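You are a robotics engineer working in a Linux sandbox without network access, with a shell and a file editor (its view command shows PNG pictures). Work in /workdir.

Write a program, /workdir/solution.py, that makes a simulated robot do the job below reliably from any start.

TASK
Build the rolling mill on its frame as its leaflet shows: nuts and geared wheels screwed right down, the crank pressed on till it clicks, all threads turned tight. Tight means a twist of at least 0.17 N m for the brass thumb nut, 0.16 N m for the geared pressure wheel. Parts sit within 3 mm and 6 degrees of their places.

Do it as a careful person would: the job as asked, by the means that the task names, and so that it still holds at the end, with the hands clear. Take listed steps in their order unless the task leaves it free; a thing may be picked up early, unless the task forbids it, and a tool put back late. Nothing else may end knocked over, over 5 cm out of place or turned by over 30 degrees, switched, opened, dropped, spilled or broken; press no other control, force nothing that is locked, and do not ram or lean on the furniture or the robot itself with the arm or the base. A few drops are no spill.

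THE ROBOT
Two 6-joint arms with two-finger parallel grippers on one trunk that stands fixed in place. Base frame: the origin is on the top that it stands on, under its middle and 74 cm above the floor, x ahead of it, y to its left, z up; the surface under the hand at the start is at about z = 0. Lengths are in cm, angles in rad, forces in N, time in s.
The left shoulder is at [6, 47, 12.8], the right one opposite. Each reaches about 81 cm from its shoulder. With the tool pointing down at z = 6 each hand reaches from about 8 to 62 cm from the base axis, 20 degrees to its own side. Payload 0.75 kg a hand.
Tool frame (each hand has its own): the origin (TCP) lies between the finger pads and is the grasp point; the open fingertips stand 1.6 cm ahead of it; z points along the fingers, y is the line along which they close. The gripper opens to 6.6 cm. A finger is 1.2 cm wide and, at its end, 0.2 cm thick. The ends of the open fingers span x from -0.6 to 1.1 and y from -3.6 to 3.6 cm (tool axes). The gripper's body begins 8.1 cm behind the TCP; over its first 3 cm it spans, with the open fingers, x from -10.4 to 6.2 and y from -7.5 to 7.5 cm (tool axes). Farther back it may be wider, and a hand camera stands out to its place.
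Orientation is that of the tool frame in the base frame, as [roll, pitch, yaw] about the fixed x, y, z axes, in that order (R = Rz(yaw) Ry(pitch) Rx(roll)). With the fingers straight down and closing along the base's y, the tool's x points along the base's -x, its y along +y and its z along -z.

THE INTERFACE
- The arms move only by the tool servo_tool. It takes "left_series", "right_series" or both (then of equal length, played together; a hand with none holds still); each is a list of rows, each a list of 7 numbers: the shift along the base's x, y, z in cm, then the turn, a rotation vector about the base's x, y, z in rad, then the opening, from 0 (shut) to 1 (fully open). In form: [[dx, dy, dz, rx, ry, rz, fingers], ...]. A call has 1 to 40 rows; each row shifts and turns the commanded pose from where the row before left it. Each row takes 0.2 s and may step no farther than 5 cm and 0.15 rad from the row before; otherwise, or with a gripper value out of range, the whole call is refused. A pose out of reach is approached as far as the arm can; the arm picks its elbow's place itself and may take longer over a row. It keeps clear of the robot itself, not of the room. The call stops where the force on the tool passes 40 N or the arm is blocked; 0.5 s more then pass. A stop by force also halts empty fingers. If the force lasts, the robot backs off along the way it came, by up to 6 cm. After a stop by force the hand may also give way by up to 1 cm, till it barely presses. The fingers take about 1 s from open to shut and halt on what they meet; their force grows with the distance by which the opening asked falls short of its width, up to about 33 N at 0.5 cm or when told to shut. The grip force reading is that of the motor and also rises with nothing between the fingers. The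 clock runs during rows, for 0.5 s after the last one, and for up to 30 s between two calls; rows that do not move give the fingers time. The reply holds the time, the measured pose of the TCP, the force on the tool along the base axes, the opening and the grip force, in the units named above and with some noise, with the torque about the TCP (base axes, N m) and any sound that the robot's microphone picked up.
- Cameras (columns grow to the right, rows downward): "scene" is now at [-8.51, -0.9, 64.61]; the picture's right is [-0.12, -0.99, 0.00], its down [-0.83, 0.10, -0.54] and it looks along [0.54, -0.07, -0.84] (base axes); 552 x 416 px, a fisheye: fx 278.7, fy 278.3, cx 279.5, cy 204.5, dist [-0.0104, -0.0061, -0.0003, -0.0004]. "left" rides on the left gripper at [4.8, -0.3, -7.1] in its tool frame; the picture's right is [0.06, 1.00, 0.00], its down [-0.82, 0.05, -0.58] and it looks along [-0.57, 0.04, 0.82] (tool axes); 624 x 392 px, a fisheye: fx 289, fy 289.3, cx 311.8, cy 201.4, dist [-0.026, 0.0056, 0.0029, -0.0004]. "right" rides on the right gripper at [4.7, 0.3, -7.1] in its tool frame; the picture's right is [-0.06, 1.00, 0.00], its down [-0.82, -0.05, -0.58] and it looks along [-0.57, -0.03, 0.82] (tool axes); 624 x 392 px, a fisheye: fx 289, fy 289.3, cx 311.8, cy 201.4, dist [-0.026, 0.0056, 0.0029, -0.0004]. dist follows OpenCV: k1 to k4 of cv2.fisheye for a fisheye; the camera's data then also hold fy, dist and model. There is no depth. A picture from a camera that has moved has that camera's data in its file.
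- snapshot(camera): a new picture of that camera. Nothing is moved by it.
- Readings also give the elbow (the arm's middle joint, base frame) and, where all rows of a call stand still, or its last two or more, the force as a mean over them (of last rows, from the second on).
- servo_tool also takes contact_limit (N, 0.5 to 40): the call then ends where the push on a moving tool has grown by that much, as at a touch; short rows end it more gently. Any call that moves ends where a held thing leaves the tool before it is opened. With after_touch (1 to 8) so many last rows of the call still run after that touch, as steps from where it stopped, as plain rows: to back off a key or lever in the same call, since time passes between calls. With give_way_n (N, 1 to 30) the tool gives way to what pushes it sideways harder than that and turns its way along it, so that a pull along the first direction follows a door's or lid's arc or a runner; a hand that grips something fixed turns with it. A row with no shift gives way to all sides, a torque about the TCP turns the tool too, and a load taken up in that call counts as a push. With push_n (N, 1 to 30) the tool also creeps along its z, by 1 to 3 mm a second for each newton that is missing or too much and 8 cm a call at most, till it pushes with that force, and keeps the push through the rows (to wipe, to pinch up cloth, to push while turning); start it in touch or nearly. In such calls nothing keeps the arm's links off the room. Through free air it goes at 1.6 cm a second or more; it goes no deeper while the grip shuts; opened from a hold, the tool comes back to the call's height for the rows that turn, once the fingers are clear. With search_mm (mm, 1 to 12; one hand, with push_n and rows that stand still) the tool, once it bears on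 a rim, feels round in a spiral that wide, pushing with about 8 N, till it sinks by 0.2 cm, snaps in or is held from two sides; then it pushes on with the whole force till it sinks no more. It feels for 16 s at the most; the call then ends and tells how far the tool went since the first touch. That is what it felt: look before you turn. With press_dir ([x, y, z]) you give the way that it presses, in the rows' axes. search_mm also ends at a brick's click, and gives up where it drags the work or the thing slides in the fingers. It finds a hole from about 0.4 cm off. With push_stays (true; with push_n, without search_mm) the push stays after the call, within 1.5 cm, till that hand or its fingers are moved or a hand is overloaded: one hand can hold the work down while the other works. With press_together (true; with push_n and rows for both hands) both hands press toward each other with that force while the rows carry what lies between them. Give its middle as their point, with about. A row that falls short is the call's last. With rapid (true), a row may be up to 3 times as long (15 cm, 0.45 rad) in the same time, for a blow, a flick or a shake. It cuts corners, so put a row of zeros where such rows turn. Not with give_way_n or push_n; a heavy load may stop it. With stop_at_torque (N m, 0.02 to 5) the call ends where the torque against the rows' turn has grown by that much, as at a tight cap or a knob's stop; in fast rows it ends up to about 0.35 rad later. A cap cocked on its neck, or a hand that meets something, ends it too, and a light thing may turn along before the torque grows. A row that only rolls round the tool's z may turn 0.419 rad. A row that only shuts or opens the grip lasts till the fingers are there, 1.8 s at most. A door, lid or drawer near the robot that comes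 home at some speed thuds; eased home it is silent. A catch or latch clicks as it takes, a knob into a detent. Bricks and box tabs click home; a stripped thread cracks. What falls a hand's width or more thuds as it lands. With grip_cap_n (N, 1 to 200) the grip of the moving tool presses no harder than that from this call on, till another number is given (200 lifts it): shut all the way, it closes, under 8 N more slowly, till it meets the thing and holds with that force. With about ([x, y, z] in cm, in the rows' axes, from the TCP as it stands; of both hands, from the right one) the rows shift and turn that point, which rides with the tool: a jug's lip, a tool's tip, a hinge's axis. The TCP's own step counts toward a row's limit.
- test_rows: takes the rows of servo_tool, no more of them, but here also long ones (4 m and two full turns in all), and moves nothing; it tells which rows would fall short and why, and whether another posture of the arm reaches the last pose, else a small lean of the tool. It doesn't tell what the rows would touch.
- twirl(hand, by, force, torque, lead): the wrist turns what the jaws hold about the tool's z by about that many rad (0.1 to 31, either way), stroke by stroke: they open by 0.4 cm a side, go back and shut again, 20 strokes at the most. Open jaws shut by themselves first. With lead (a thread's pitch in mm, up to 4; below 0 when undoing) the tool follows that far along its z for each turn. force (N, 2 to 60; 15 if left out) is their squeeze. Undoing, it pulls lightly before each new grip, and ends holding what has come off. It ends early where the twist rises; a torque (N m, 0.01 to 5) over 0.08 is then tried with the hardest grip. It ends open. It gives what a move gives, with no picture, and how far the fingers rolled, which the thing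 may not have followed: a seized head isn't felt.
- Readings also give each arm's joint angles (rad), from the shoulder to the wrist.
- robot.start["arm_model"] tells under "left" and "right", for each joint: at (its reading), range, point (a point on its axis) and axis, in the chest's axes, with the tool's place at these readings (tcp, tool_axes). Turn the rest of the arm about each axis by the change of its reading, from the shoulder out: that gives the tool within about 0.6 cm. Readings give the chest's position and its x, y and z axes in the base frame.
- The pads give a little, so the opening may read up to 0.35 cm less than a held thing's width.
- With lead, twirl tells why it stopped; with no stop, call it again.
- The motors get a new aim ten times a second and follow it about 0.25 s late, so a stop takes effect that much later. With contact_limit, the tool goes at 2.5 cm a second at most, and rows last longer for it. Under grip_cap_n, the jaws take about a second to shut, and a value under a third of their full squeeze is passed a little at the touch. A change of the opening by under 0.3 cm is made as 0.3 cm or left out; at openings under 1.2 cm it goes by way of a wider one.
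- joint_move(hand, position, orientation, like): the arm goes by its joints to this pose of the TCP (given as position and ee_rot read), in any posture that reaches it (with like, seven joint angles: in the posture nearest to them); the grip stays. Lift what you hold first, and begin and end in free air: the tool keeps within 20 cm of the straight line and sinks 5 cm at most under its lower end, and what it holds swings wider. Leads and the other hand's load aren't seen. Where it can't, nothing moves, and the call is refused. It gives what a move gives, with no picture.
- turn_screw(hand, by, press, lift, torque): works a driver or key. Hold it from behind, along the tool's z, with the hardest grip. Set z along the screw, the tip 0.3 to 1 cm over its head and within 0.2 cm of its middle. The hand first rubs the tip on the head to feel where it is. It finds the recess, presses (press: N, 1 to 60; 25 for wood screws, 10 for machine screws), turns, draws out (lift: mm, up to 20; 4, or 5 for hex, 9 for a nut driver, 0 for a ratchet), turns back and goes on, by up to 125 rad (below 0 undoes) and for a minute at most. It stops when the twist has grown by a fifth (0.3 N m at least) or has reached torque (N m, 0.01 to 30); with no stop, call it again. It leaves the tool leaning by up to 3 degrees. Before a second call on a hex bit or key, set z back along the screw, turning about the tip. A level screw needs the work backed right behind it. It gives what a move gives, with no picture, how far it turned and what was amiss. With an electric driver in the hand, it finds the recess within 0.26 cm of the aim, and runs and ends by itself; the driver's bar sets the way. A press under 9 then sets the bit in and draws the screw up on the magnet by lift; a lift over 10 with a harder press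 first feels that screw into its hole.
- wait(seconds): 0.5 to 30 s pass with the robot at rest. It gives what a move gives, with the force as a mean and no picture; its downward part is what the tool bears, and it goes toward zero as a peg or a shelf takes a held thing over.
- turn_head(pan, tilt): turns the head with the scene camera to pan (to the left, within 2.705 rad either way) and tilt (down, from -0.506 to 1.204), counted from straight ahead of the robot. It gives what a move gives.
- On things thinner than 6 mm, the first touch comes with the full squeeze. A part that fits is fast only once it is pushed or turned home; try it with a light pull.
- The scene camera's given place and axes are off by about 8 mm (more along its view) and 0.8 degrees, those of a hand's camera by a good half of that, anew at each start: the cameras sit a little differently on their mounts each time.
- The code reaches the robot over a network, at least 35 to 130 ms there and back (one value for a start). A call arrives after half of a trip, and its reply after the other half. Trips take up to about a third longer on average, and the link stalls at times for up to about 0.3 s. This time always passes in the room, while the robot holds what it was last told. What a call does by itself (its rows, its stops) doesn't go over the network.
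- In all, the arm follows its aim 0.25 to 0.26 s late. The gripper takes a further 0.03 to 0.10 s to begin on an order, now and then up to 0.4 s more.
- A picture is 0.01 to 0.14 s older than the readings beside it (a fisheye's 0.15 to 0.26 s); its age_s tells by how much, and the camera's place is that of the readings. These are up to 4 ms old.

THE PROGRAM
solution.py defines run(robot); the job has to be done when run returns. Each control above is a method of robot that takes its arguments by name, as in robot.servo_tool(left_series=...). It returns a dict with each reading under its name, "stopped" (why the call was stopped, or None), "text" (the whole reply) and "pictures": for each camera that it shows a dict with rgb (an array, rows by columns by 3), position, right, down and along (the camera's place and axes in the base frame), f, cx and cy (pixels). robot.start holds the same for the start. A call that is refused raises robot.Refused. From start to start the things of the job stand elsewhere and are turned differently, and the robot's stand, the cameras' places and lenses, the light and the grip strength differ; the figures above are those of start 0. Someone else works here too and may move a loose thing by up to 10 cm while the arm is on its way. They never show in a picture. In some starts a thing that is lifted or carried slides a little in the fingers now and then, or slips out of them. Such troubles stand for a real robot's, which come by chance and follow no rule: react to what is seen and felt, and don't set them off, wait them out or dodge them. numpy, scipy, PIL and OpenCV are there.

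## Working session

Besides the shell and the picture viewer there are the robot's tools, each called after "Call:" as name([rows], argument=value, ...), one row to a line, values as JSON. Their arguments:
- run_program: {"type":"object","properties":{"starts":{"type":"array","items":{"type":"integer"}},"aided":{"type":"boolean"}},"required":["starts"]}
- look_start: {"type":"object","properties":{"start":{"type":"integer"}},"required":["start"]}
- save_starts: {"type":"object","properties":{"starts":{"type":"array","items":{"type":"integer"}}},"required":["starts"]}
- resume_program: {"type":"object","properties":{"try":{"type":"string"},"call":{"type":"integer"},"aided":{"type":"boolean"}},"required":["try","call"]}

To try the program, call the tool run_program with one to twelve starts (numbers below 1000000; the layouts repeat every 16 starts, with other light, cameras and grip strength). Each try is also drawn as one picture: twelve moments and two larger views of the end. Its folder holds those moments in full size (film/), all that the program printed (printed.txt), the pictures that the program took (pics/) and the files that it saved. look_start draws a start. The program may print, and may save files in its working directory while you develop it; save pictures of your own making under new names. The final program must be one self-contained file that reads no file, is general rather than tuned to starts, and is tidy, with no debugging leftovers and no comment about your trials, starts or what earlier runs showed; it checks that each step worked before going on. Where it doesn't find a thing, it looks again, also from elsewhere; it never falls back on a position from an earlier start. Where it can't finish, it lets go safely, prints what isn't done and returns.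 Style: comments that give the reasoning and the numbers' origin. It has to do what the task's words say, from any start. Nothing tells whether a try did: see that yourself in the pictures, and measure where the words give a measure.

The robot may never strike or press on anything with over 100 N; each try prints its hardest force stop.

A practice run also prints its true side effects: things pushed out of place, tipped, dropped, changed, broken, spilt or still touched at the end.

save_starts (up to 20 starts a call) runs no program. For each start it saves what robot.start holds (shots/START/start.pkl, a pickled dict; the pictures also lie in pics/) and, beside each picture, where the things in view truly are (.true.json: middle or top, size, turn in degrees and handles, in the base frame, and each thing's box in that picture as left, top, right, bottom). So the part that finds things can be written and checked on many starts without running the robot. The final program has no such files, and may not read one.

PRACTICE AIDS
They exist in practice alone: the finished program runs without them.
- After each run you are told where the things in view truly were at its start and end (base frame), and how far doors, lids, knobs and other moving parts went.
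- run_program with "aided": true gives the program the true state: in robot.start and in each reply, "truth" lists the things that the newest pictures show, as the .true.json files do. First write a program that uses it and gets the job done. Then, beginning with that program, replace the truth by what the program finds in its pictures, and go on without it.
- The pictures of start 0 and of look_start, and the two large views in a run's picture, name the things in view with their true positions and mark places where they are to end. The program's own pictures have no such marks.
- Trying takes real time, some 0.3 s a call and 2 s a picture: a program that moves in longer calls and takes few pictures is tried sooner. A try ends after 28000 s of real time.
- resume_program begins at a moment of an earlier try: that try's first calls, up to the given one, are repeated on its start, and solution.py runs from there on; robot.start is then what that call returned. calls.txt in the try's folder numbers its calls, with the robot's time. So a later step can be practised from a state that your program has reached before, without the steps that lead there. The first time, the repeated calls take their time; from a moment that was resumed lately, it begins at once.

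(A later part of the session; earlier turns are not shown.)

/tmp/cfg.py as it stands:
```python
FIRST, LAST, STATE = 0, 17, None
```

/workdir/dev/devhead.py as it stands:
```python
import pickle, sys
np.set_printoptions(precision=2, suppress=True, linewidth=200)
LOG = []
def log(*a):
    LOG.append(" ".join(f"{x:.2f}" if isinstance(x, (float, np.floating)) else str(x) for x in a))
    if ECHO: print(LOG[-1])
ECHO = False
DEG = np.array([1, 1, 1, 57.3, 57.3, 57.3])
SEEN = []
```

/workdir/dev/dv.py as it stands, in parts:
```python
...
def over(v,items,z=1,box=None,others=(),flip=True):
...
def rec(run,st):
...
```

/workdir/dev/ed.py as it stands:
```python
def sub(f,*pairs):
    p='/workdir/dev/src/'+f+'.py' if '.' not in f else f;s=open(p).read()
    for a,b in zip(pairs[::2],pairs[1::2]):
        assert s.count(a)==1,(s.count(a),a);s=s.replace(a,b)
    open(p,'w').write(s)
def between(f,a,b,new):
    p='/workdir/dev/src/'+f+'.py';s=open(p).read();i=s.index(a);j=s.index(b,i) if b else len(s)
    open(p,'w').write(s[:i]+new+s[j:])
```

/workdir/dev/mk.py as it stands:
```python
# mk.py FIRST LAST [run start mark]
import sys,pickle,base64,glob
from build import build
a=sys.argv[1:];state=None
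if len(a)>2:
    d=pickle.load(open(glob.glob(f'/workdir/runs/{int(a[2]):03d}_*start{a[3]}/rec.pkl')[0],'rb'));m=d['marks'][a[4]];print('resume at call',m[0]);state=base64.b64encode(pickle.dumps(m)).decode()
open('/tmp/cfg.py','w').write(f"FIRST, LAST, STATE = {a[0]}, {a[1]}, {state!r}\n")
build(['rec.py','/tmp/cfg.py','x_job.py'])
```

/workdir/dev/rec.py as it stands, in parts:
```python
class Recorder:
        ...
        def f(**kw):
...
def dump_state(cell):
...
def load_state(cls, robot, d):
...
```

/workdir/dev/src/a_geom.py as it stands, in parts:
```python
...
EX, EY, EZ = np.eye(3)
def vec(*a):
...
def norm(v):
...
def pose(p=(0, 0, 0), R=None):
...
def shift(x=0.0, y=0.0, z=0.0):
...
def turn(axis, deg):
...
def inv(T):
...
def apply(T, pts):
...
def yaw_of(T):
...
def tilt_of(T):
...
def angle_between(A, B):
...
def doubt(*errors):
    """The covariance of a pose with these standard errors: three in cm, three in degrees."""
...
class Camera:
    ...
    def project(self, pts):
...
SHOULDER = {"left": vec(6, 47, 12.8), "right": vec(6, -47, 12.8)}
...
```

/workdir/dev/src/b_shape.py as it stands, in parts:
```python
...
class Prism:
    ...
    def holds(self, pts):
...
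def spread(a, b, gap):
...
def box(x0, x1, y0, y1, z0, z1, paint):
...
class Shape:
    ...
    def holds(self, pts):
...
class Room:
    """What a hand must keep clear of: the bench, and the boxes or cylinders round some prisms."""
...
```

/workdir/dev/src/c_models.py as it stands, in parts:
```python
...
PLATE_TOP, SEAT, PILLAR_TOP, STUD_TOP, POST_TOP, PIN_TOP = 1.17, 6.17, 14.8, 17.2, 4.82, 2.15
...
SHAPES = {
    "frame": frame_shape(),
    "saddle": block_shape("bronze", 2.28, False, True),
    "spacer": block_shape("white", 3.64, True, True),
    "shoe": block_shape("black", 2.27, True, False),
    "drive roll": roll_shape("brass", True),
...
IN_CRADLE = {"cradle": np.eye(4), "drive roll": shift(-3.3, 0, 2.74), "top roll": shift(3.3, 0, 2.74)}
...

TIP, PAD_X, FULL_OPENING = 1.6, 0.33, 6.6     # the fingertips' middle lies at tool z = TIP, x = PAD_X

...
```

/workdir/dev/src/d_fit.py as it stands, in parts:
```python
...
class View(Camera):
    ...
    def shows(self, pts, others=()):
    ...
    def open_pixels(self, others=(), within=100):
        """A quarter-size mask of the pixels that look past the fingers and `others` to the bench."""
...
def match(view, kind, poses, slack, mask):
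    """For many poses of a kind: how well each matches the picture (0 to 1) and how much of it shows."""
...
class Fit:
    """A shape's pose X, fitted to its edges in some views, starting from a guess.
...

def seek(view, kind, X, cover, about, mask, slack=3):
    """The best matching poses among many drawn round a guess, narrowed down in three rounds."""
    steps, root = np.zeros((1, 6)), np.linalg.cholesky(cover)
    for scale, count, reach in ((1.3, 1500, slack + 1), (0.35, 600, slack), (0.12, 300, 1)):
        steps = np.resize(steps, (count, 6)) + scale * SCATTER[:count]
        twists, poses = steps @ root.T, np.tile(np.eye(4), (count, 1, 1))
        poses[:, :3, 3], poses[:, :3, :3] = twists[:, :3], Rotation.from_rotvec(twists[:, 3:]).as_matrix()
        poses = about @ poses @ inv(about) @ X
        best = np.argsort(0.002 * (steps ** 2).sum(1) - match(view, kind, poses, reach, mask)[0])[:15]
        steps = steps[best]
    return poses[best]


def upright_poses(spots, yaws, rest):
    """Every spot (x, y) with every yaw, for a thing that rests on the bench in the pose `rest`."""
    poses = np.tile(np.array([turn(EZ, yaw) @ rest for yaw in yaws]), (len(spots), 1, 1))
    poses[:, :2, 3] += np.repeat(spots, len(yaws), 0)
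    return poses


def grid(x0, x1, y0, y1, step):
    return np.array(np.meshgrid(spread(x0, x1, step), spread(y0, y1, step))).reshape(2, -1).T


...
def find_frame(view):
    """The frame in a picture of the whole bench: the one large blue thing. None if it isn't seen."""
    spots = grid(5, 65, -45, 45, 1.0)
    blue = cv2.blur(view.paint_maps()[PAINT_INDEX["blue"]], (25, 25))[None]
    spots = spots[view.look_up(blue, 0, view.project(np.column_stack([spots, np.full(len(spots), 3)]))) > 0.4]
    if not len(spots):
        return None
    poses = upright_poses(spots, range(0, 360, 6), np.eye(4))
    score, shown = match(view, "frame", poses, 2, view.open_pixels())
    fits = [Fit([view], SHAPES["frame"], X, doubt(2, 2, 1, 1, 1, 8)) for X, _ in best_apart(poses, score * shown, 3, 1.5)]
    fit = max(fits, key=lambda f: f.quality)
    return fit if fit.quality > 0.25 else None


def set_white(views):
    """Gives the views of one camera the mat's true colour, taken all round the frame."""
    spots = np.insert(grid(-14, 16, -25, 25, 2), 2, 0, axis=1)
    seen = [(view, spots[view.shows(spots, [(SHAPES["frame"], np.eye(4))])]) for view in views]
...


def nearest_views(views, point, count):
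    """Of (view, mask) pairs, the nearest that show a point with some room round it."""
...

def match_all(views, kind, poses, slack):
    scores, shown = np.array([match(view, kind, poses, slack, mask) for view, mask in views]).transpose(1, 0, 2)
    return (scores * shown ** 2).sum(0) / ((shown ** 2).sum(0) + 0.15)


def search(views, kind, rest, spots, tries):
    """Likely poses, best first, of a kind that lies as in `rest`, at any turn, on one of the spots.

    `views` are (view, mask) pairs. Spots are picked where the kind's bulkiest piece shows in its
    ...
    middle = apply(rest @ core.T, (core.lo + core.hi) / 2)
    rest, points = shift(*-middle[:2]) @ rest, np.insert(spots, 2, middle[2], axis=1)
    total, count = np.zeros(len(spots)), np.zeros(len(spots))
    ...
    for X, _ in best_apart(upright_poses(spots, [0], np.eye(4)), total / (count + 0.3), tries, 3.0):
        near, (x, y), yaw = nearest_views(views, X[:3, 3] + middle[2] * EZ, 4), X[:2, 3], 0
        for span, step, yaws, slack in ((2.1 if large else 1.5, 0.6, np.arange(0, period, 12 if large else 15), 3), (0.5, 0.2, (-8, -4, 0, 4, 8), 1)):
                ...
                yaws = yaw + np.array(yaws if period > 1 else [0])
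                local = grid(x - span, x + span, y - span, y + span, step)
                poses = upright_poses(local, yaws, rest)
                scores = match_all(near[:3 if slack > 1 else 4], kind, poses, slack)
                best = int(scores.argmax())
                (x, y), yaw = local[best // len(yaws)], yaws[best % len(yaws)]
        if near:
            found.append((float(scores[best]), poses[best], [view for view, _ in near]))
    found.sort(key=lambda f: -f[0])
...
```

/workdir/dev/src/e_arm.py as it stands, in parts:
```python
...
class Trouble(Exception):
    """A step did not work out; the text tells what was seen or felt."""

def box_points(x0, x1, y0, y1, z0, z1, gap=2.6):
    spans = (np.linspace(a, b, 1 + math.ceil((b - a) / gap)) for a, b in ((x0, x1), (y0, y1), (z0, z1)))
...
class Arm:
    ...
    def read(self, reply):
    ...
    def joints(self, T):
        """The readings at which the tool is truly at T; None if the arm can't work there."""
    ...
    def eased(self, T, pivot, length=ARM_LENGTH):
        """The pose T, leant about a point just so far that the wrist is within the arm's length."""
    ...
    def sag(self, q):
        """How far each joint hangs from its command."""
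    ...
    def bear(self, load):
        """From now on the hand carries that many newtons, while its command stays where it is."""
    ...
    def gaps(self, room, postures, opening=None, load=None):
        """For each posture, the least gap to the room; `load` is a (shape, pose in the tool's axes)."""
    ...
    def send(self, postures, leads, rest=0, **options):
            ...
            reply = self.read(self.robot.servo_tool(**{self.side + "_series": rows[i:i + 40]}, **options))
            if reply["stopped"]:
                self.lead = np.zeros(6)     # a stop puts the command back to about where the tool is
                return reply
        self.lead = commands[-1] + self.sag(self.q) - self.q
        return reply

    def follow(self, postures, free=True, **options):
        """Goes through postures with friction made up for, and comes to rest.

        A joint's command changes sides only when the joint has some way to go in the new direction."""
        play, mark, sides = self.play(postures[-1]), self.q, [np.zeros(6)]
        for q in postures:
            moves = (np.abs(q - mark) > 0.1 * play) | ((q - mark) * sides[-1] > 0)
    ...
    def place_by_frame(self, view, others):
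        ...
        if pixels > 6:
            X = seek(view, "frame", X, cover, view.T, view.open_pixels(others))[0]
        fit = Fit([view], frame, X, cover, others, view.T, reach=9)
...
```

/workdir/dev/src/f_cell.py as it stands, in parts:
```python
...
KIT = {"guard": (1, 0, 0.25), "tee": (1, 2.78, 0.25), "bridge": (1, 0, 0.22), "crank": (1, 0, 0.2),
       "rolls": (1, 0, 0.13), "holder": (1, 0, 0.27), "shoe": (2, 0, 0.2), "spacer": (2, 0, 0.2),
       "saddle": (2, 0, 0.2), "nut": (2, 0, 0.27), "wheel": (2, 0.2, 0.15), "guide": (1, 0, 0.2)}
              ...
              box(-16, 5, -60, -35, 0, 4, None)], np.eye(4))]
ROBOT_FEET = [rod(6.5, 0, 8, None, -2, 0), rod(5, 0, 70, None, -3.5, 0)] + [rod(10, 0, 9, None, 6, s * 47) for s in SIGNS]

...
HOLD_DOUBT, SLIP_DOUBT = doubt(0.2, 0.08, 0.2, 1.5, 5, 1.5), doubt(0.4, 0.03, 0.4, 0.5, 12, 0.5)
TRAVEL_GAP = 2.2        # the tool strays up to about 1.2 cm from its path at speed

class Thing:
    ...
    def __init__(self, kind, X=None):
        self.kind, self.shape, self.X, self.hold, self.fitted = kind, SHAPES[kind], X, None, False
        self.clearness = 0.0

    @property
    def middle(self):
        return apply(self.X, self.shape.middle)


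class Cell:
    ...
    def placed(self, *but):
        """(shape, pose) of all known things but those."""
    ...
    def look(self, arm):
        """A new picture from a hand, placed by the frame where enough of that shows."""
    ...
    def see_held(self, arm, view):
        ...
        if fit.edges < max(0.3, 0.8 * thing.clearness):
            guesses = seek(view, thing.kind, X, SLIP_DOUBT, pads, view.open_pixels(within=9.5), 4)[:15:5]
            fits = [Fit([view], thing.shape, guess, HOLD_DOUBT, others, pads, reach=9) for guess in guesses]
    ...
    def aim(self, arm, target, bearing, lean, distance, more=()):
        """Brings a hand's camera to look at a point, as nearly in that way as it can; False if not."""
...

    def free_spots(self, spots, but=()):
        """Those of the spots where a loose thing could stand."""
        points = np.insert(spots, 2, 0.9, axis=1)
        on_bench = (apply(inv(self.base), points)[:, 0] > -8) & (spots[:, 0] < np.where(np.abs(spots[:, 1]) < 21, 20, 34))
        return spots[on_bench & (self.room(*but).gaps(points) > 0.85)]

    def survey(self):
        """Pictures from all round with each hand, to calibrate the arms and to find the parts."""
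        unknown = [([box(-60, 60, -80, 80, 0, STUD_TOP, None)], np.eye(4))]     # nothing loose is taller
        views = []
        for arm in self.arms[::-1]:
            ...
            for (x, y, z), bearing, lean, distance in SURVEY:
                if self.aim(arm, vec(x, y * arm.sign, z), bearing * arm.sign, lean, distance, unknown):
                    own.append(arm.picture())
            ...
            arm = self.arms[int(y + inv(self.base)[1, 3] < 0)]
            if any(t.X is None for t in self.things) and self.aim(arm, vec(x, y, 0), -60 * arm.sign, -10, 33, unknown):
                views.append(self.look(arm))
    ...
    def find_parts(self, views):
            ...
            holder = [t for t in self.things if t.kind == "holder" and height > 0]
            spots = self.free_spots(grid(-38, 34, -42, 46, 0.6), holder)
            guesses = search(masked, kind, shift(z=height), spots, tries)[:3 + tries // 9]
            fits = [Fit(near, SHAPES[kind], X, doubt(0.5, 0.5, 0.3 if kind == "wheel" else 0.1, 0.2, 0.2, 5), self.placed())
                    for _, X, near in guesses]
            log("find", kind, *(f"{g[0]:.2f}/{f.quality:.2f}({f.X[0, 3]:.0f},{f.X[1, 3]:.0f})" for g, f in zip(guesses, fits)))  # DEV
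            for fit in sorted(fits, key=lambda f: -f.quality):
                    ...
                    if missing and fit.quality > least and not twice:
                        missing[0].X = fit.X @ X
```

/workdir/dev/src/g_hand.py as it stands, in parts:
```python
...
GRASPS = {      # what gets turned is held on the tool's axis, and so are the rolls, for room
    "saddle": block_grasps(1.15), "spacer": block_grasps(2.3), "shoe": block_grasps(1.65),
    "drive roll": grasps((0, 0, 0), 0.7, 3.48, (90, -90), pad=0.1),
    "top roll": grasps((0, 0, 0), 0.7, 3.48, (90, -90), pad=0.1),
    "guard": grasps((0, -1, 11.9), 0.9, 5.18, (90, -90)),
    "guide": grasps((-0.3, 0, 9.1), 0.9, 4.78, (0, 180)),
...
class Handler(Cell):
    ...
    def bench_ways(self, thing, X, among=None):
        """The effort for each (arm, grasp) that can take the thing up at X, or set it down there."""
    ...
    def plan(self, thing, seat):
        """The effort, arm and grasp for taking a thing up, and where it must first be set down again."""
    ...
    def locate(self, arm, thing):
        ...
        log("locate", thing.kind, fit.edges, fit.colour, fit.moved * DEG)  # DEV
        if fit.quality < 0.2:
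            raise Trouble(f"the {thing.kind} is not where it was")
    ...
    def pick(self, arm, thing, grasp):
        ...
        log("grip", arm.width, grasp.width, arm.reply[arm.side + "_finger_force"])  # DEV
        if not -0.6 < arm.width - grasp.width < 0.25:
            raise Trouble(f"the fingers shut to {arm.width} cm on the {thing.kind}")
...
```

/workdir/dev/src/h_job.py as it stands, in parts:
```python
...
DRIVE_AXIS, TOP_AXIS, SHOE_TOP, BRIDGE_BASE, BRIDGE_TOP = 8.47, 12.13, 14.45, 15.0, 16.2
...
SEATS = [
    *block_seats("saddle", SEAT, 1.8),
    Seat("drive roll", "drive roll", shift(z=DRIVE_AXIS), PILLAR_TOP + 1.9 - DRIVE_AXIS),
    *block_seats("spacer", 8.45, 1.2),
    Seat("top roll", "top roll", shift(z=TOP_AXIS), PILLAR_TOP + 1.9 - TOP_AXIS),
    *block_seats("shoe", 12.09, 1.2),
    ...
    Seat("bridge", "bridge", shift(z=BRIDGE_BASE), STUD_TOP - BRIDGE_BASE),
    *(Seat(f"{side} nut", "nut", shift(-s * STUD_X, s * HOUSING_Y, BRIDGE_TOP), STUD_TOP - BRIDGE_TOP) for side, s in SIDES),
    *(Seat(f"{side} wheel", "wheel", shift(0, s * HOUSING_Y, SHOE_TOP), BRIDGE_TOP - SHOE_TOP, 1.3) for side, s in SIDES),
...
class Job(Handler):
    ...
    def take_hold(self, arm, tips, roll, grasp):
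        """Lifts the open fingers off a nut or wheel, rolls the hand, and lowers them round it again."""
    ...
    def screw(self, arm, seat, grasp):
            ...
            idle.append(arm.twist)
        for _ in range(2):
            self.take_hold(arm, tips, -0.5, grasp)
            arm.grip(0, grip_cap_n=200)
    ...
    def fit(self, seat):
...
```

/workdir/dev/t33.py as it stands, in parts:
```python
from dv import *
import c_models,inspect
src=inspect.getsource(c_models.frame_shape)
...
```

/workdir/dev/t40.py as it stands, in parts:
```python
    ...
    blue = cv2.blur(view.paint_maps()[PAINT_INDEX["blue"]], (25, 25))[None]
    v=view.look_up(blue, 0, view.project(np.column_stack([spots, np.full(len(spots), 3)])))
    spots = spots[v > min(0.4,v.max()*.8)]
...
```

```bash
cd /workdir/dev && python - <<'E'
from ed import *
sub('d_fit','return fit if fit.quality > 0.25 else None','return fit if fit.edges > 0.32 else None')
sub('g_hand','if not -0.6 < arm.width - grasp.width < 0.25:','if not -0.9 < arm.width - grasp.width < 0.25:','if fit.quality < 0.2:','if fit.quality < 0.12:')
sub('h_job','STUD_TOP - BRIDGE_TOP) for side','STUD_TOP - BRIDGE_TOP, 0.6) for side','for _ in range(2):\n            self.take_hold(arm, tips, -0.5','for _ in range(1):\n            self.take_hold(arm, tips, -0.5')
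E
python mk.py 14 17 15 4 "crank side wheel"; sed -n '/^class Room/,$p' src/b_shape.py; sed -n '/^class Shape/,/def holds/p' src/b_shape.py; ./lg 15 4 "===== gear side wheel" "XXX" 60 | cut -c1-170
```

```text
resume at call 662
1885 lines
class Room:
    """What a hand must keep clear of: the bench, and the boxes or cylinders round some prisms."""

    FAR = 3.0       # gaps wider than this are not told apart

    def __init__(self, placed):
        prisms = [(q, X @ q.T @ pose((q.lo + q.hi) / 2)) for group, X in placed for q in group]
        self.T = np.array([T for _, T in prisms])
        self.half = np.array([(q.hi - q.lo) / 2 for q, _ in prisms])
        self.is_round = np.array([q.is_round for q, _ in prisms])
        extent = np.einsum("mij,mj->mi", np.abs(self.T[:, :3, :3]), self.half) + self.FAR
        self.lo, self.hi = self.T[:, :3, 3] - extent, self.T[:, :3, 3] + extent

    def gaps(self, pts, radii=0.0):
        """How far balls of those radii round the points are from everything."""
        p, r = pts.reshape(-1, 3), np.broadcast_to(radii, pts.shape[:-1]).ravel()
        gap, lo, hi = np.minimum(p[:, 2] - r, self.FAR), p - r[:, None], p + r[:, None]
        near = np.flatnonzero(((hi.max(0) > self.lo) & (lo.min(0) < self.hi)).all(1))
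        i, m = np.nonzero((lo[:, 2:] < self.hi[near, 2]) & (lo[:, 1:2] < self.hi[near, 1])
                          & (hi[:, 1:2] > self.lo[near, 1]) & (lo[:, :1] < self.hi[near, 0])
                          & (hi[:, :1] > self.lo[near, 0]))
        m = near[m]
        local = np.abs(np.einsum("nji,nj->ni", self.T[m, :3, :3], p[i] - self.T[m, :3, 3]))
        local[:, 0] = np.where(self.is_round[m], np.hypot(local[:, 0], local[:, 1]), local[:, 0])
        local[:, 1] *= ~self.is_round[m]
        out = local - self.half[m]
        np.minimum.at(gap, i, np.linalg.norm(np.maximum(out, 0), axis=1) + np.minimum(out.max(1), 0) - r[i])
        return gap.reshape(pts.shape[:-1])


class Shape:
    """A union of prisms. Those in `vague` hide things and have a colour, but no edge to go by."""

    def __init__(self, prisms, vague=(), gap=0.12):
        self.prisms = [*prisms, *vague]
        p, t, n1, n2 = np.vstack([q.edges(gap) for q in prisms]).transpose(1, 0, 2)
        smooth = (n1 * n2).sum(1) > 0.85
        # Of the four quarters round an edge, one is filled at a ridge and three in a groove; two
        # make a flat seam and four lie inside, and neither of those shows.
        signs = np.array([(1, 1), (1, -1), (-1, 1), (-1, -1)])
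        filled = np.array([self.holds(p + 0.011 * a * n1 + 0.012 * b * n2) for a, b in signs]).T
        keep = np.where(smooth, ~filled[:, 0], filled.sum(1) % 2 == 1)
        free = signs[np.argmin(filled, 1)]
        n1, n2 = n1 * free[:, :1], n2 * free[:, 1:]
        self.p, self.t, self.n1, self.n2, self.smooth = (a[keep] for a in (p, t, n1, n2, smooth))
        skins = [q.skin(3 * gap) for q in self.prisms]
        paint = np.concatenate([[q.paint] * len(s) for q, s in zip(self.prisms, skins)])
        p, n = np.vstack(skins).transpose(1, 0, 2)
        keep = ~self.holds(p + 0.02 * n)
        self.skin, self.skin_normal, self.skin_paint = p[keep], n[keep], paint[keep]
        self.lo, self.hi = self.skin.min(0), self.skin.max(0)
        self.floor = min(self.lo[2], 0.0)       # the height of the bench when it stands there
        self.core = max(self.prisms, key=lambda q: np.prod(q.hi - q.lo))
        self.middle, self.radius = (self.lo + self.hi) / 2, norm(self.hi - self.lo) / 2

    def holds(self, pts):
===== gear side wheel 888.50
fetch gear side wheel left lean 0 [12.92 -9.46 .03] relay False
locate wheel .55 .92 [ .08 .06 -.05 -.02 -.01 .31]
locate wheel .45 .92 [-.08 -.02 -.03 .04 .02 -.08]
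pick error [ .36 -.03 2.18]
pick error [ .14 -. 2.16]
grip 5.10 5.66 32.60
lifted [-.02 -.23 4.53] [9.9, -10.4, .1]
held wheel .42 .84 244.50 [ .06 .04 -.19 -.99 .12 -.05]
held wheel .42 .86 244.50 [ .01 . -.01 -.08 .17 .01]
steer [-.03 -.02 -.05 .1 -.11 -.09] [4.5, -3.5, .9] 5.10
held wheel .44 .84 245.00 [ . -. -. .14 .09 .06]
offer [-.05 .01 -.03 .2 .05 -.18]
steer [-.01 .02 .15 -.31 -.11 -.15] [2.5, -2.9, .0] 5.10
entered after 1
steer [ .02 .02 .27 -.23 -.17 -.08] [-.9, .3, 11.2] 5.05
steer [-.04 -.04 -.88 -.52 .14 -.14] [.3, .6, -23.1] 5.00
down 927.80 [-.04 -.28 4.64] -2.91 6.60 [.4, -.8, 2.6] -.05 [(18.0, -126.0, 0)]
spun 935.70 [-.05 .04 4.4 ] 2.88 5.20 [-3.6, 3.9, .4] .06 [(17.9, -93.0, 0)]
down 944.00 [-.01 .06 4.89] -2.90 6.60 [4.8, -4.0, 1.2] -.05 [(17.9, -93.0, 0)]
spun 951.80 [-.09 .07 4.87] 2.88 5.25 [1.5, -2.4, .2] .07 [(17.8, -64.0, 0)]
down 960.10 [-.09 .08 5.06] -2.90 6.60 [3.6, -4.2, 1.3] -.04 [(17.8, -64.0, 0)]
spun 968.80 [-.04 .03 4.95] 2.88 5.22 [-2.6, 2.9, -.5] .06 [(17.6, -35.0, 0)]
down 977.10 [-.06 -.05 5.13] -2.90 6.60 [1.9, -2.9, 1.1] -.04 [(17.6, -35.0, 0)]
#635 servo_tool t=985.2 stopped in row 15 (left hand): the torque grew by the amount asked
spun 985.20 [.14 .06 5.05] 2.27 5.25 [1.0, -.1, .3] -.23 [(17.5, 33.0, 0)]
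tight 995.10 [.07 .01 5.09] -.48 5.17 [1.4, -2.8, 1.3] .36 [(17.5, 31.0, 0)]
tight 1003.60 [ .14 -.01 4.92] -.47 5.15 [.0, -.5, .2] .32 [(17.5, 29.0, 0)]
tight 1004.50 [ .13 -.02 4.92] -.41 5.15 [-1.2, -1.0, -.4] .35 [(17.5, 25.0, 0)]
tight 1005.50 [ .17 -.04 4.92] -.37 5.17 [.9, -3.3, -.5] 1.10 [(17.5, 25.0, 0)]
===== crank side wheel 1009.00
fetch crank side wheel right lean -12 [ 22.12 -24.35 -.03] relay [-14.34 -12.11 . ]
locate wheel .58 .97 [-.07 .12 -.1 .09 -.02 -.01]
locate wheel .53 .96 [-.04 .01 -.01 .03 . .02]
pick error [-.07 -.02 1.83]
pick error [.31 .13 2.42]
grip 4.92 5.66 32.90
Traceback (most recent call last):
 File "solution.py", line 1865, in run
 job.fit(seat)
 ~~~~~~~^^^^^^
 File "solution.py", line 1807, in fit
 arm, grasp = self.fetch(seat)
 ~~~~~~~~~~^^^^^^
 File "solution.py", line 1641, in fetch
 if self.pick(arm, thing, grasp):
 ~~~~~~~~~^^^^^^^^^^^^^^^^^^^
 File "solution.py", line 1594, in pick
 raise Trouble(f"the fingers shut to {arm.width} cm on the {thing.kind}")
<run_path>.Trouble: the fingers shut to 4.92 cm on the wheel
```

Call:
resume_program(try="015_start4", call=662, aided=true)

```text
start 4: the program ran to its end; ended at 1153 s after 94 calls; force stops 0; side effects: none; picture: runs/019_start4/film.png
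truly, at the start (base frame, cm): bronze bearing saddle middle [43.7, 10.8, 1.2], turned 76.0 degrees; bronze bearing saddle middle [46.9, 20.0, 1.2], turned 143.0 degrees; long drive roll middle [32.0, 36.8, 2.8], turned -17.0 degrees; white bearing spacer middle [44.0, 49.7, 1.8], turned 116.0 degrees; white bearing spacer middle [21.7, 36.6, 1.8], turned -27.0 degrees; short top roll middle [38.6, 35.7, 2.8], turned -17.0 degrees; black bearing shoe middle [19.3, 14.6, 1.2], turned -41.0 degrees; black bearing shoe middle [32.6, -0.8, 1.2], turned -122.0 degrees; mill bridge middle [24.6, -14.6, 2.4], turned 154.0 degrees; pinion tee handle middle [46.5, -7.5, 6.5], turned 90.0 degrees; gear guard middle [58.9, -20.3, 6.7], turned -12.0 degrees; feed guide middle [7.4, -15.0, 4.8], turned -176.0 degrees; brass thumb nut middle [17.7, 8.4, 0.7], turned 48.0 degrees; geared pressure wheel middle [44.9, 3.6, 3.0], turned 14.0 degrees; brass thumb nut middle [13.5, 3.5, 0.7], turned -41.0 degrees; geared pressure wheel middle [54.1, -11.2, 3.0], turned -93.0 degrees
truly, at the end (base frame, cm): bronze bearing saddle middle [32.0, 17.2, 7.4], turned 90.0 degrees; long drive roll middle [32.0, 12.7, 8.5], turned 0.0 degrees; white bearing spacer middle [32.0, 17.2, 10.3], turned 90.0 degrees; white bearing spacer middle [32.0, 9.0, 10.3], turned 90.0 degrees; short top roll middle [32.0, 13.8, 12.1], turned 0.0 degrees; black bearing shoe middle [32.0, 17.2, 13.3], turned 90.0 degrees; mill bridge middle [32.0, 13.1, 17.4], turned -90.0 degrees; pinion tee handle middle [46.5, -7.5, 6.5], turned 90.0 degrees; gear guard middle [32.1, 20.7, 7.9], turned -90.0 degrees; feed guide middle [27.4, 13.0, 6.0], turned -90.0 degrees; geared pressure wheel middle [31.9, 17.2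, 17.5], turned 25.0 degrees; brass thumb nut middle [29.3, 17.1, 16.9], turned 26.0 degrees; geared pressure wheel middle [32.0, 9.0, 17.5], turned -115.0 degrees; mill crank middle [39.3, -7.2, 2.9], turned 93.0 degrees; small acrylic sign middle [28.7, -33.5, 3.5], turned -90.0 degrees; stepped plywood cheek middle [39.0, -36.5, 10.9], turned -90.0 degrees
FAILED Trouble('no tee is within reach')
sim 1152.6 real 182 cpu 4 calls 95 pics 21 at 12:26:17
```

```bash
cd /workdir/dev && cat > t41.py <<'E'
from dv import *
import a_geom;a_geom.ECHO=False
d=rec(19,4);print({k:v[0] for k,v in d['marks'].items()})
c=load_state(Job,None,d['marks']['tee handle'][1]);seat=SEATS[15]
t=[t for t in c.things if t.kind=='tee'][0];print(t.X[:3,3],yaw_of(t.X),c.plan(t,seat),LOG[-1])
room=c.room(t)
for arm in c.arms:
  for g in GRASPS['tee'][:9]:
    o=[]
    for h in (0,seat.entry+.7):
        X=seat.X@shift(z=h);T=arm.eased(X@g.T,apply(X,g.point));q=arm.joints(T)
        o.append((round(angle_between(T,X@g.T)), q is not None and round(float(arm.gaps(room,q,g.loose)[0]),2)))
    print(arm.side,g.lean,o)
print([(w[0].side[0],w[1].lean,round(float(e),1)) for w,e in c.bench_ways(t,t.X).items()])
E
python t41.py | head -40; ./lg 19 4 "=====" "XXX" 22 | cut -c1-150
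```

```text
{'crank side wheel': 662, 'tee handle': 756}
[ 14.45 -20.53   2.67] -0.13883157298101287 None plan tee handle picks 11 ends 0 both 0
left 0 [(0, -0.08), (0, 3.0)]
left 12 [(0, -0.08), (0, 3.0)]
left -12 [(0, -0.08), (0, 3.0)]
left 24 [(0, -0.07), (0, False)]
left -24 [(0, -0.08), (0, 3.0)]
left 36 [(0, -0.11), (0, False)]
left -36 [(0, -0.08), (0, 3.0)]
left 48 [(0, False), (1, False)]
left -48 [(0, -0.09), (0, 3.0)]
right 0 [(34, 0.2), (40, 3.0)]
right 12 [(39, 0.23), (44, 3.0)]
right -12 [(30, 0.09), (35, 3.0)]
right 24 [(43, 0.2), (48, 3.0)]
right -24 [(25, -0.04), (30, 3.0)]
right 36 [(47, -0.02), (52, 3.0)]
right -36 [(20, -0.13), (25, 3.0)]
right 48 [(49, -0.13), (54, 3.0)]
right -48 [(15, -0.17), (19, 3.0)]
[('l', 48, 5.1), ('r', 0, 1.6), ('r', -12, 0.5), ('r', -24, 0.9), ('r', -36, 1.7), ('r', -48, 2.8), ('r', 0, 1.3), ('r', 12, 0.6), ('r', 24, 1.0), ('r', 36, 1.7), ('r', 48, 2.8)]
===== crank side wheel 0
fetch crank side wheel right lean -12 [ 22.12 -24.35 -.03] relay [-14.34 -12.11 . ]
locate wheel .59 .96 [-.05 .13 -.1 .04 -.02 -. ]
locate wheel .54 .96 [-.05 -.02 -. -. .02 .04]
pick error [-.08 . 1.6 ]
grip 5.20 5.66 32.70
lifted [ .17 -.4 3.28] [-3.5, -2.2, -1.5]
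held wheel .43 .94 250.50 [-.03 . .02 -.75 .11 .1 ]
held wheel .42 .91 250.50 [-. .01 .01 -.07 -.05 -.06]
steer [-. .03 .13 .19 -.11 .05] [1.1, 1.6, .3] 5.20
steer [-.01 .02 .24 -.02 -.07 .08] [.3, -2.1, 6.6] 5.20
fetch crank side wheel left lean 0 [-14.35 -12.02 .08] relay False
locate wheel .55 .95 [ .16 .02 -.1 -.04 .09 -.07]
locate wheel .46 .95 [-.02 -.01 -.01 .01 .04 -.11]
pick error [-.01 -.11 1.46]
grip 5.17 5.66 32.70
lifted [-.07 -.02 3.78] [.4, -.1, -4.9]
held wheel .45 .89 237.50 [-. -. -.02 -1.04 .18 .13]
held wheel .43 .92 239.00 [ .01 . -.01 -.04 .11 -.01]
steer [-.09 .07 -.22 .14 .23 -. ] [4.1, -7.0, 2.0] 5.17
held wheel .46 .90 238.50 [-.01 -. .01 -.15 -.18 -.04]
offer [-.06 .05 -.21 . .04 .1 ]
```

View /workdir/runs/019_start4/film.png

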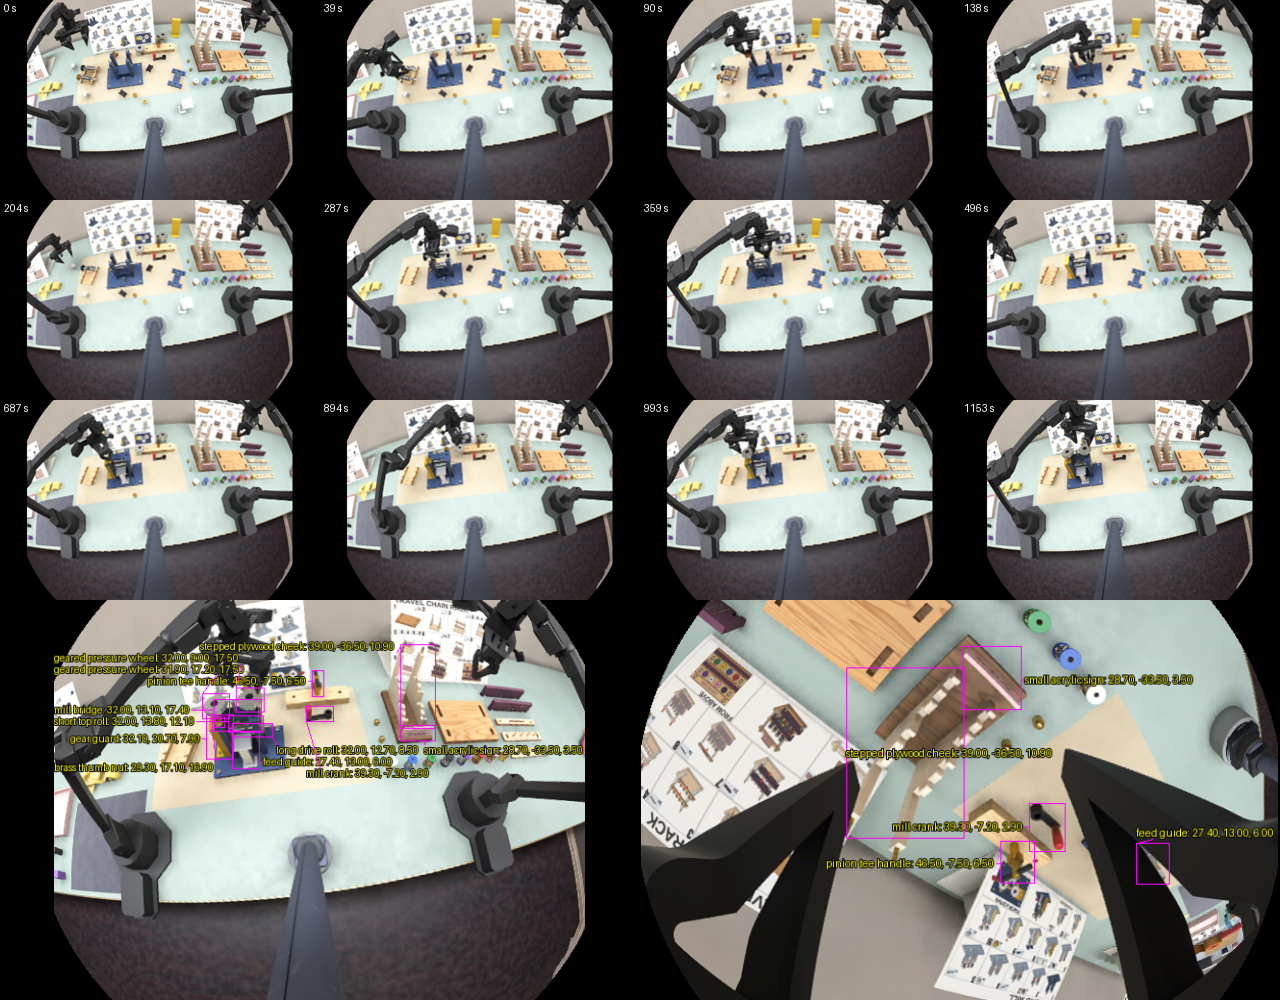

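```bash
cd /workdir/dev && cat > t43.py <<'E'
from dv import *
from scipy.spatial import ConvexHull
for k in GRASPS:
    sh=SHAPES[k];pts=np.vstack([sh.p,sh.skin]);r=np.random.default_rng(0).uniform(sh.lo,sh.hi,(60000,3));c=r[sh.holds(r)].mean(0)
    H=ConvexHull(pts);V=pts[H.vertices]-c
    # roll down from random directions
    D=np.random.default_rng(1).normal(size=(400,3));D/=np.linalg.norm(D,axis=1,keepdims=True)
    for it in range(900):
        v=V[(D@V.T).argmax(1)];g=v-(v*D).sum(1,keepdims=True)*D;D-=g/(np.linalg.norm(g,axis=1,keepdims=True)+1e-9)*(0.03 if it<700 else 0.003);D/=np.linalg.norm(D,axis=1,keepdims=True)
    out=[]
    for d in D:
        if k in('nut','wheel'): d=vec(0,-norm(d[:2]),d[2])
        if 'roll' in k: d=vec(0,d[1],-norm(d[::2]))
        for o in out:
            if o[0]@d>0.985: o[1]+=1;break
        else: out.append([d,1])
    print(k,c,' '.join('t%.0f/b%.0f:%d'%(math.degrees(math.acos(-d[2])),math.degrees(math.atan2(d[1],d[0])),n/4) for d,n in sorted(out,key=lambda o:-o[1])[:11]))
E
python t43.py; grep -h "^held" /workdir/runs/015_start[0147]/log.txt | awk -F'[][]' '{split($2,a," "); if (a[1]^2+a[3]^2>0.06 || a[5]^2>16) print}' | sed -E 's/ +/ /g' | head -20
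```

```text
saddle [ 0.01 -0.01  1.  ] t0/b-59:30 t90/b90:19 t90/b-90:19 t180/b173:17 t90/b0:7 t90/b180:7
spacer [ 0.01 -0.01  1.81] t90/b90:25 t90/b-90:25 t0/b161:16 t180/b-153:12 t90/b0:11 t90/b-180:9
shoe [ 0.01 -0.01  1.26] t0/b44:24 t180/b-170:21 t90/b90:20 t90/b-90:19 t90/b0:7 t90/b-180:6
drive roll [ 0.   0.9 -0. ] t1/b-90:97 t90/b90:2 t90/b-90:0
top roll [ 0.   1.1 -0. ] t1/b-90:96 t90/b90:2 t90/b-90:1
guard [ 0.03 -0.49  6.25] t90/b-90:28 t101/b90:28 t90/b0:19 t90/b-180:16 t0/b106:6 t180/b53:1
guide [0.16 0.   4.75] t92/b180:28 t78/b-0:23 t88/b-90:19 t87/b90:18 t0/b47:6 t180/b-179:4
bridge [ 0.03 -0.03  0.66] t0/b119:50 t134/b0:11 t134/b180:10 t144/b-90:8 t144/b90:5 t90/b-180:4 t90/b0:3 t90/b-90:3 t90/b90:1 t180/b129:0
nut [ 0.   -0.01  0.85] t90/b-90:42 t0/b-90:34 t180/b-90:23
wheel [ 0.02 -0.03  4.89] t63/b-90:49 t180/b-90:27 t90/b-90:22 t0/b-90:0
tee [-0.01 -0.    3.95] t90/b101:19 t90/b73:17 t90/b-101:16 t90/b-74:15 t102/b-86:11 t102/b86:9 t180/b-176:2 t90/b-86:2 t90/b86:2 t0/b-169:1 t69/b-1:1
crank [3.72 0.01 1.96] t90/b87:39 t90/b-87:38 t1/b-2:16 t90/b2:4 t149/b173:2
held guard 0.76 1.00 221.50 [-0.04 0. -0.06 0.41 9.01 -0.02]
held guard 0.74 1.00 194.00 [-0.01 -0. -0.05 0.28 9.2 0.13]
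held guard 0.72 0.99 183.00 [-0.01 0. -0.03 0.02 6.04 -0.09]
held guard 0.69 0.99 177.00 [-0.01 0. -0.03 0.03 5.47 -0.06]
held shoe 0.48 0.86 167.00 [ 0.01 0. 0.26 0.31 0.71 -0.09]
```

```bash
cd /workdir/dev && cp -r src src_bak_019 && python - <<'E'
from ed import *
sub('c_models','''TIP, PAD_X, FULL_OPENING =''','''
def resting(kind, tilt, bearing):
    """The pose of a kind on the bench, tipped by `tilt` on to the side that it has at `bearing`."""
    R = turn(EY, tilt) @ turn(EZ, -bearing)
    return shift(z=-apply(R, SHAPES[kind].p)[:, 2].min() if tilt else -SHAPES[kind].floor) @ R


# How each kind can come to lie, worked out from its hull and its centre of volume; upright is first.
ON_ANY_SIDE = [(90, 0), (90, 90), (90, 180), (90, 270)]
RESTS = {kind: [resting(kind, *way) for way in [(0, 0), *ways]] for kind, ways in {
    "saddle": ON_ANY_SIDE + [(180, 0)], "spacer": ON_ANY_SIDE, "shoe": ON_ANY_SIDE + [(180, 0)],
    "drive roll": [(90, 90)], "top roll": [(90, 90)],
    "guard": [(90, 0), (101, 90), (90, 180), (90, 270)],
    "guide": [(78, 0), (87, 90), (92, 180), (87, 270), (180, 0)],
    "bridge": [(134, 0), (144, 90), (90, 0), (90, 180)],
    "nut": [(90, 0), (90, 180), (180, 0)], "wheel": [(63, 0), (90, 0), (90, 180), (180, 0)],
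    "tee": [(90, 90), (102, 90)], "crank": [(90, 87), (90, 273), (90, 0), (149, 180)],
    "cradle": [], "holder": []}.items()}

TIP, PAD_X, FULL_OPENING =''')

# ---- seeing: several views in seek, spots with a height in search
sub('d_fit','''def seek(view, kind, X, cover, about, mask, slack=3):
    """The best matching poses among many drawn round a guess, narrowed down in three rounds."""''',
'''def match_all(views, kind, poses, slack):
    """How well poses match in (view, mask) pairs; a view counts by how much it shows."""
    scores, shown = np.array([match(view, kind, poses, slack, mask) for view, mask in views]).transpose(1, 0, 2)
    return (scores * shown ** 2).sum(0) / ((shown ** 2).sum(0) + 0.15) if len(views) > 1 else scores[0]


def seek(views, kind, X, cover, about, slack=3):
    """The best matching poses among many drawn round a guess, narrowed down in three rounds."""''',
'match(view, kind, poses, reach, mask)[0])[:15]','match_all(views, kind, poses, reach))[:15]',
'''def match_all(views, kind, poses, slack):
    scores, shown = np.array([match(view, kind, poses, slack, mask) for view, mask in views]).transpose(1, 0, 2)
    return (scores * shown ** 2).sum(0) / ((shown ** 2).sum(0) + 0.15)


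''','',
'''"""Every spot (x, y) with every yaw, for a thing that rests on the bench in the pose `rest`."""''','''"""Every spot with every yaw, for a thing that rests there in the pose `rest`."""''',
'poses[:, :2, 3] += np.repeat','poses[:, :3, 3] += np.repeat',
'''def grid(x0, x1, y0, y1, step):
    return np.array(np.meshgrid(spread(x0, x1, step), spread(y0, y1, step))).reshape(2, -1).T''',
'''def grid(x0, x1, y0, y1, step, z=0.0):
    return np.array(np.meshgrid(spread(x0, x1, step), spread(y0, y1, step), z)).reshape(3, -1).T''',
'view.project(np.column_stack([spots, np.full(len(spots), 3)]))','view.project(spots + 3 * EZ)',
'spots = np.insert(grid(-14, 16, -25, 25, 2), 2, 0, axis=1)','spots = grid(-14, 16, -25, 25, 2)',
'np.insert(spots, 2, middle[2], axis=1)','spots + middle[2] * EZ',
'near, (x, y), yaw = nearest_views(views, X[:3, 3] + middle[2] * EZ, 4), X[:2, 3], 0','near, (x, y, z), yaw = nearest_views(views, X[:3, 3] + middle[2] * EZ, 4), X[:3, 3], 0',
'y + span, step)\n','y + span, step, z)\n','(x, y), yaw = local[','(x, y, z), yaw = local[',
'poses[best], [view for view, _ in near]))','poses[best], near))')
sub('e_arm','seek(view, "frame", X, cover, view.T, view.open_pixels(others))[0]','seek([(view, view.open_pixels(others))], "frame", X, cover, view.T)[0]',
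'''            if reply["stopped"]:
                self.lead = np.zeros(6)     # a stop puts the command back to about where the tool is
                return reply
        self.lead = commands[-1] + self.sag(self.q) - self.q
        return reply
''','''            if reply["stopped"]:
                break
        # A stop puts the command back to about where the tool is.
        self.lead = np.zeros(6) if reply["stopped"] else commands[-1] + self.sag(self.q) - self.q
        thing = self.held
        if thing and ("left the tool" in str(reply["stopped"]) or self.width < 0.4 * thing.grasp.width):
            self.held = None
            self.bear(0)
            thing.lose()
            raise Trouble(f"the {thing.kind} slipped out of the fingers")
        return reply
''')
sub('f_cell','''        self.clearness = 0.0

    @property
    def middle(self):
        return apply(self.X, self.shape.middle)
''','''        self.grasp, self.clearness, self.last = None, 0.0, None

    @property
    def middle(self):
        return apply(self.X, self.shape.middle)

    def lose(self):
        self.last, self.X = self.middle, None
''','seek(view, thing.kind, X, SLIP_DOUBT, pads, view.open_pixels(within=9.5), 4)','seek([(view, view.open_pixels(within=9.5))], thing.kind, X, SLIP_DOUBT, pads, 4)',
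'''    def free_spots(self, spots, but=()):
        """Those of the spots where a loose thing could stand."""
        points = np.insert(spots, 2, 0.9, axis=1)
        on_bench = (apply(inv(self.base), points)[:, 0] > -8) & (spots[:, 0] < np.where(np.abs(spots[:, 1]) < 21, 20, 34))
        return spots[on_bench & (self.room(*but).gaps(points) > 0.85)]
''','''    def free_spots(self, but=()):
        """The spots on the bench, in front of the leaflet, where a loose thing could stand."""
        spots = grid(-38, 34, -42, 46, 0.6)
        on_bench = (apply(inv(self.base), spots)[:, 0] > -8) & (spots[:, 0] < np.where(np.abs(spots[:, 1]) < 21, 20, 34))
        return spots[on_bench & (self.room(*but).gaps(spots + 0.9 * EZ) > 0.85)]
''','''        unknown = [([box(-60, 60, -80, 80, 0, STUD_TOP, None)], np.eye(4))]     # nothing loose is taller
''','','lean, distance, unknown):','lean, distance, UNKNOWN):','-10, 33, unknown):','-10, 33, UNKNOWN):',
'ROBOT_FEET = ','UNKNOWN = [([box(-60, 60, -80, 80, 0, STUD_TOP, None)], np.eye(4))]     # nothing loose is taller\nROBOT_FEET = ',
'''            spots = self.free_spots(grid(-38, 34, -42, 46, 0.6), holder)
            guesses = search(masked, kind, shift(z=height), spots, tries)[:3 + tries // 9]
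            fits = [Fit(near, SHAPES[kind], X, doubt(0.5, 0.5, 0.3 if kind == "wheel" else 0.1, 0.2, 0.2, 5), self.placed())
                    for _, X, near in guesses]
''','''            guesses = search(masked, kind, shift(z=height), self.free_spots(holder), tries)[:3 + tries // 9]
            cover = doubt(0.5, 0.5, 0.3 if kind == "wheel" else 0.1, 0.2, 0.2, 5)
            fits = [Fit([view for view, _ in near], SHAPES[kind], X, cover, self.placed()) for _, X, near in guesses]
''','TRAVEL_GAP = ','''LEAST_QUALITY = {piece: least for kind, (_, _, least) in KIT.items() for piece in (IN_CRADLE if kind == "rolls" else [kind])}
LYING_DOUBT = doubt(0.5, 0.5, 0.2, 0.4, 0.4, 5)
TRAVEL_GAP = ''')
open('src/f_cell.py','a').write('''
    def find_again(self, thing, likely=()):
        """Looks for a thing that was moved or has fallen: round where it was last, then all over.

        `likely` are poses to try besides those in which it can lie on something level."""
        last = np.zeros(3) if thing.last is None else thing.last * (1, 1, 0.3)
        inward, views = math.degrees(math.atan2(-last[1], -last[0])), []
        rounds = [(16, [(last, inward + aside, 28) for aside in (0, 70, -70)]),
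                  (26, [(last + apply(turn(EZ, a), -13 * EX), a, 26) for a in range(0, 360, 72)]),
                  (99, [(vec(x, y, 0), math.copysign(60, -y), 33) for y in (-30, -10, 10, 30) for x in (-20, -2, 16)])]
        for within, looks in rounds:
            for target, bearing, distance in looks:
                for arm in sorted(self.arms, key=lambda arm: norm(apply(arm.base, SHOULDER[arm.side]) - target)):
                    arm.opening = FULL_OPENING
                    if self.aim(arm, target, bearing, -5, distance, UNKNOWN):
                        view = self.look(arm)
                        views.append((view, view.open_pixels()))
                        break
            # What it stood in may have been moved with it.
            for stand in self.things:
                if stand.kind in ("cradle", "holder") and stand.X is not None and norm(stand.middle - last) < 10:
                    fit = self.best_fit(views, stand, stand.middle, 12, [stand.X])
                    stand.X = fit.X if fit else stand.X
            log("LOST", thing.kind, len(self.robot.calls), within)  # DEV
            LOST.append((self.things.index(thing), [s[0] for s in SEEN[-len(views):]], last, within, likely, dump_state(self)))  # DEV
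            fit = self.best_fit(views, thing, last, within, likely)
            if fit:
                thing.X = fit.X
                return
        raise Missing(f"the {thing.kind} is nowhere to be seen")

    def best_fit(self, views, thing, middle, within, likely):
        """A thing's best fit in any way of lying, on the bench or on other things; None if it is poor."""
        kind, room, others = thing.kind, self.room(thing), self.placed(thing)
        spots = grid(-40, 34, -46, 50, 0.6)
        spots = spots[np.linalg.norm((spots - middle)[:, :2], axis=1) < within]
        tops, things = spots.copy(), Room([(shape.prisms, X) for shape, X in others])
        for z in np.arange(0.3, 21, 0.5):
            tops[things.gaps(spots + z * EZ) < 0, 2] = z + 0.25
        spots = np.vstack([spots[tops[:, 2] < (3.2 if kind == "wheel" else 0.1)], tops[tops[:, 2] > 0]])
        guesses = sorted((guess for rest in RESTS[kind] for guess in search(views, kind, rest, spots, 6 + within // 4)),
                         key=lambda guess: -guess[0])
        fits = []
        for _, X, near in guesses[:6] + [(0, X, nearest_views(views, X[:3, 3], 3)) for X in likely]:
            pictures, about = [view for view, _ in near], X @ pose(thing.shape.middle)
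            if near:
                # It may also lean on something. That has to fit better, as it has more freedom.
                cover = doubt(0.3, 0.3, 0.3, 12, 0.1 if "roll" in kind else 12, 12)
                fits += [(1, Fit(pictures, thing.shape, X, LYING_DOUBT, others)),
                         (0.87, Fit(pictures, thing.shape, seek(near[:3], kind, X, cover, about, 2)[0], cover / 4, others, about))]
        log("  fits", *(f"{w * f.quality:.2f}({f.X[0, 3]:.0f},{f.X[1, 3]:.0f},{f.X[2, 3]:.0f} t{tilt_of(f.X):.0f} n{f.count:.0f})" for w, f in sorted(fits, key=lambda p: -p[0] * p[1].quality)[:5]))  # DEV
        fits = [(weight * fit.quality, fit) for weight, fit in fits
                if (room.gaps(apply(fit.X, thing.shape.skin - 0.3 * thing.shape.skin_normal)) < -0.1).mean() < 0.3]
        quality, fit = max(fits, key=lambda pair: pair[0], default=(0, None))
        return fit if quality > LEAST_QUALITY[kind] else None
''')
sub('e_arm','''def box_points(''','''class Missing(Trouble):
    """A trouble that trying again would not mend."""


def box_points(''')
s=open('src/f_cell.py').read().replace('missing[0].X = fit.X @ X\n\n\n','missing[0].X = fit.X @ X\n\n');open('src/f_cell.py','w').write(s)
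E
grep -n "SEEN" src/a_geom.py; sed -n 1,32p src/a_geom.py
```

```text
import copy
import functools
import itertools
import math
import time

import cv2
import numpy as np
from scipy.sparse.csgraph import dijkstra
from scipy.spatial.transform import Rotation

# ------------------------------------------------------------------------------------------------
# Geometry.  Lengths are in cm, poses are 4 x 4 matrices, and angles written out are in degrees.
# ------------------------------------------------------------------------------------------------
EX, EY, EZ = np.eye(3)


def vec(*a):
    return np.array(a, float)


def norm(v):
    return float(np.linalg.norm(v))


def unit(v):
    return np.asarray(v, float) / max(norm(v), 1e-12)


def wrap(deg, period=360.0):
    return (deg + period / 2) % period - period / 2
```

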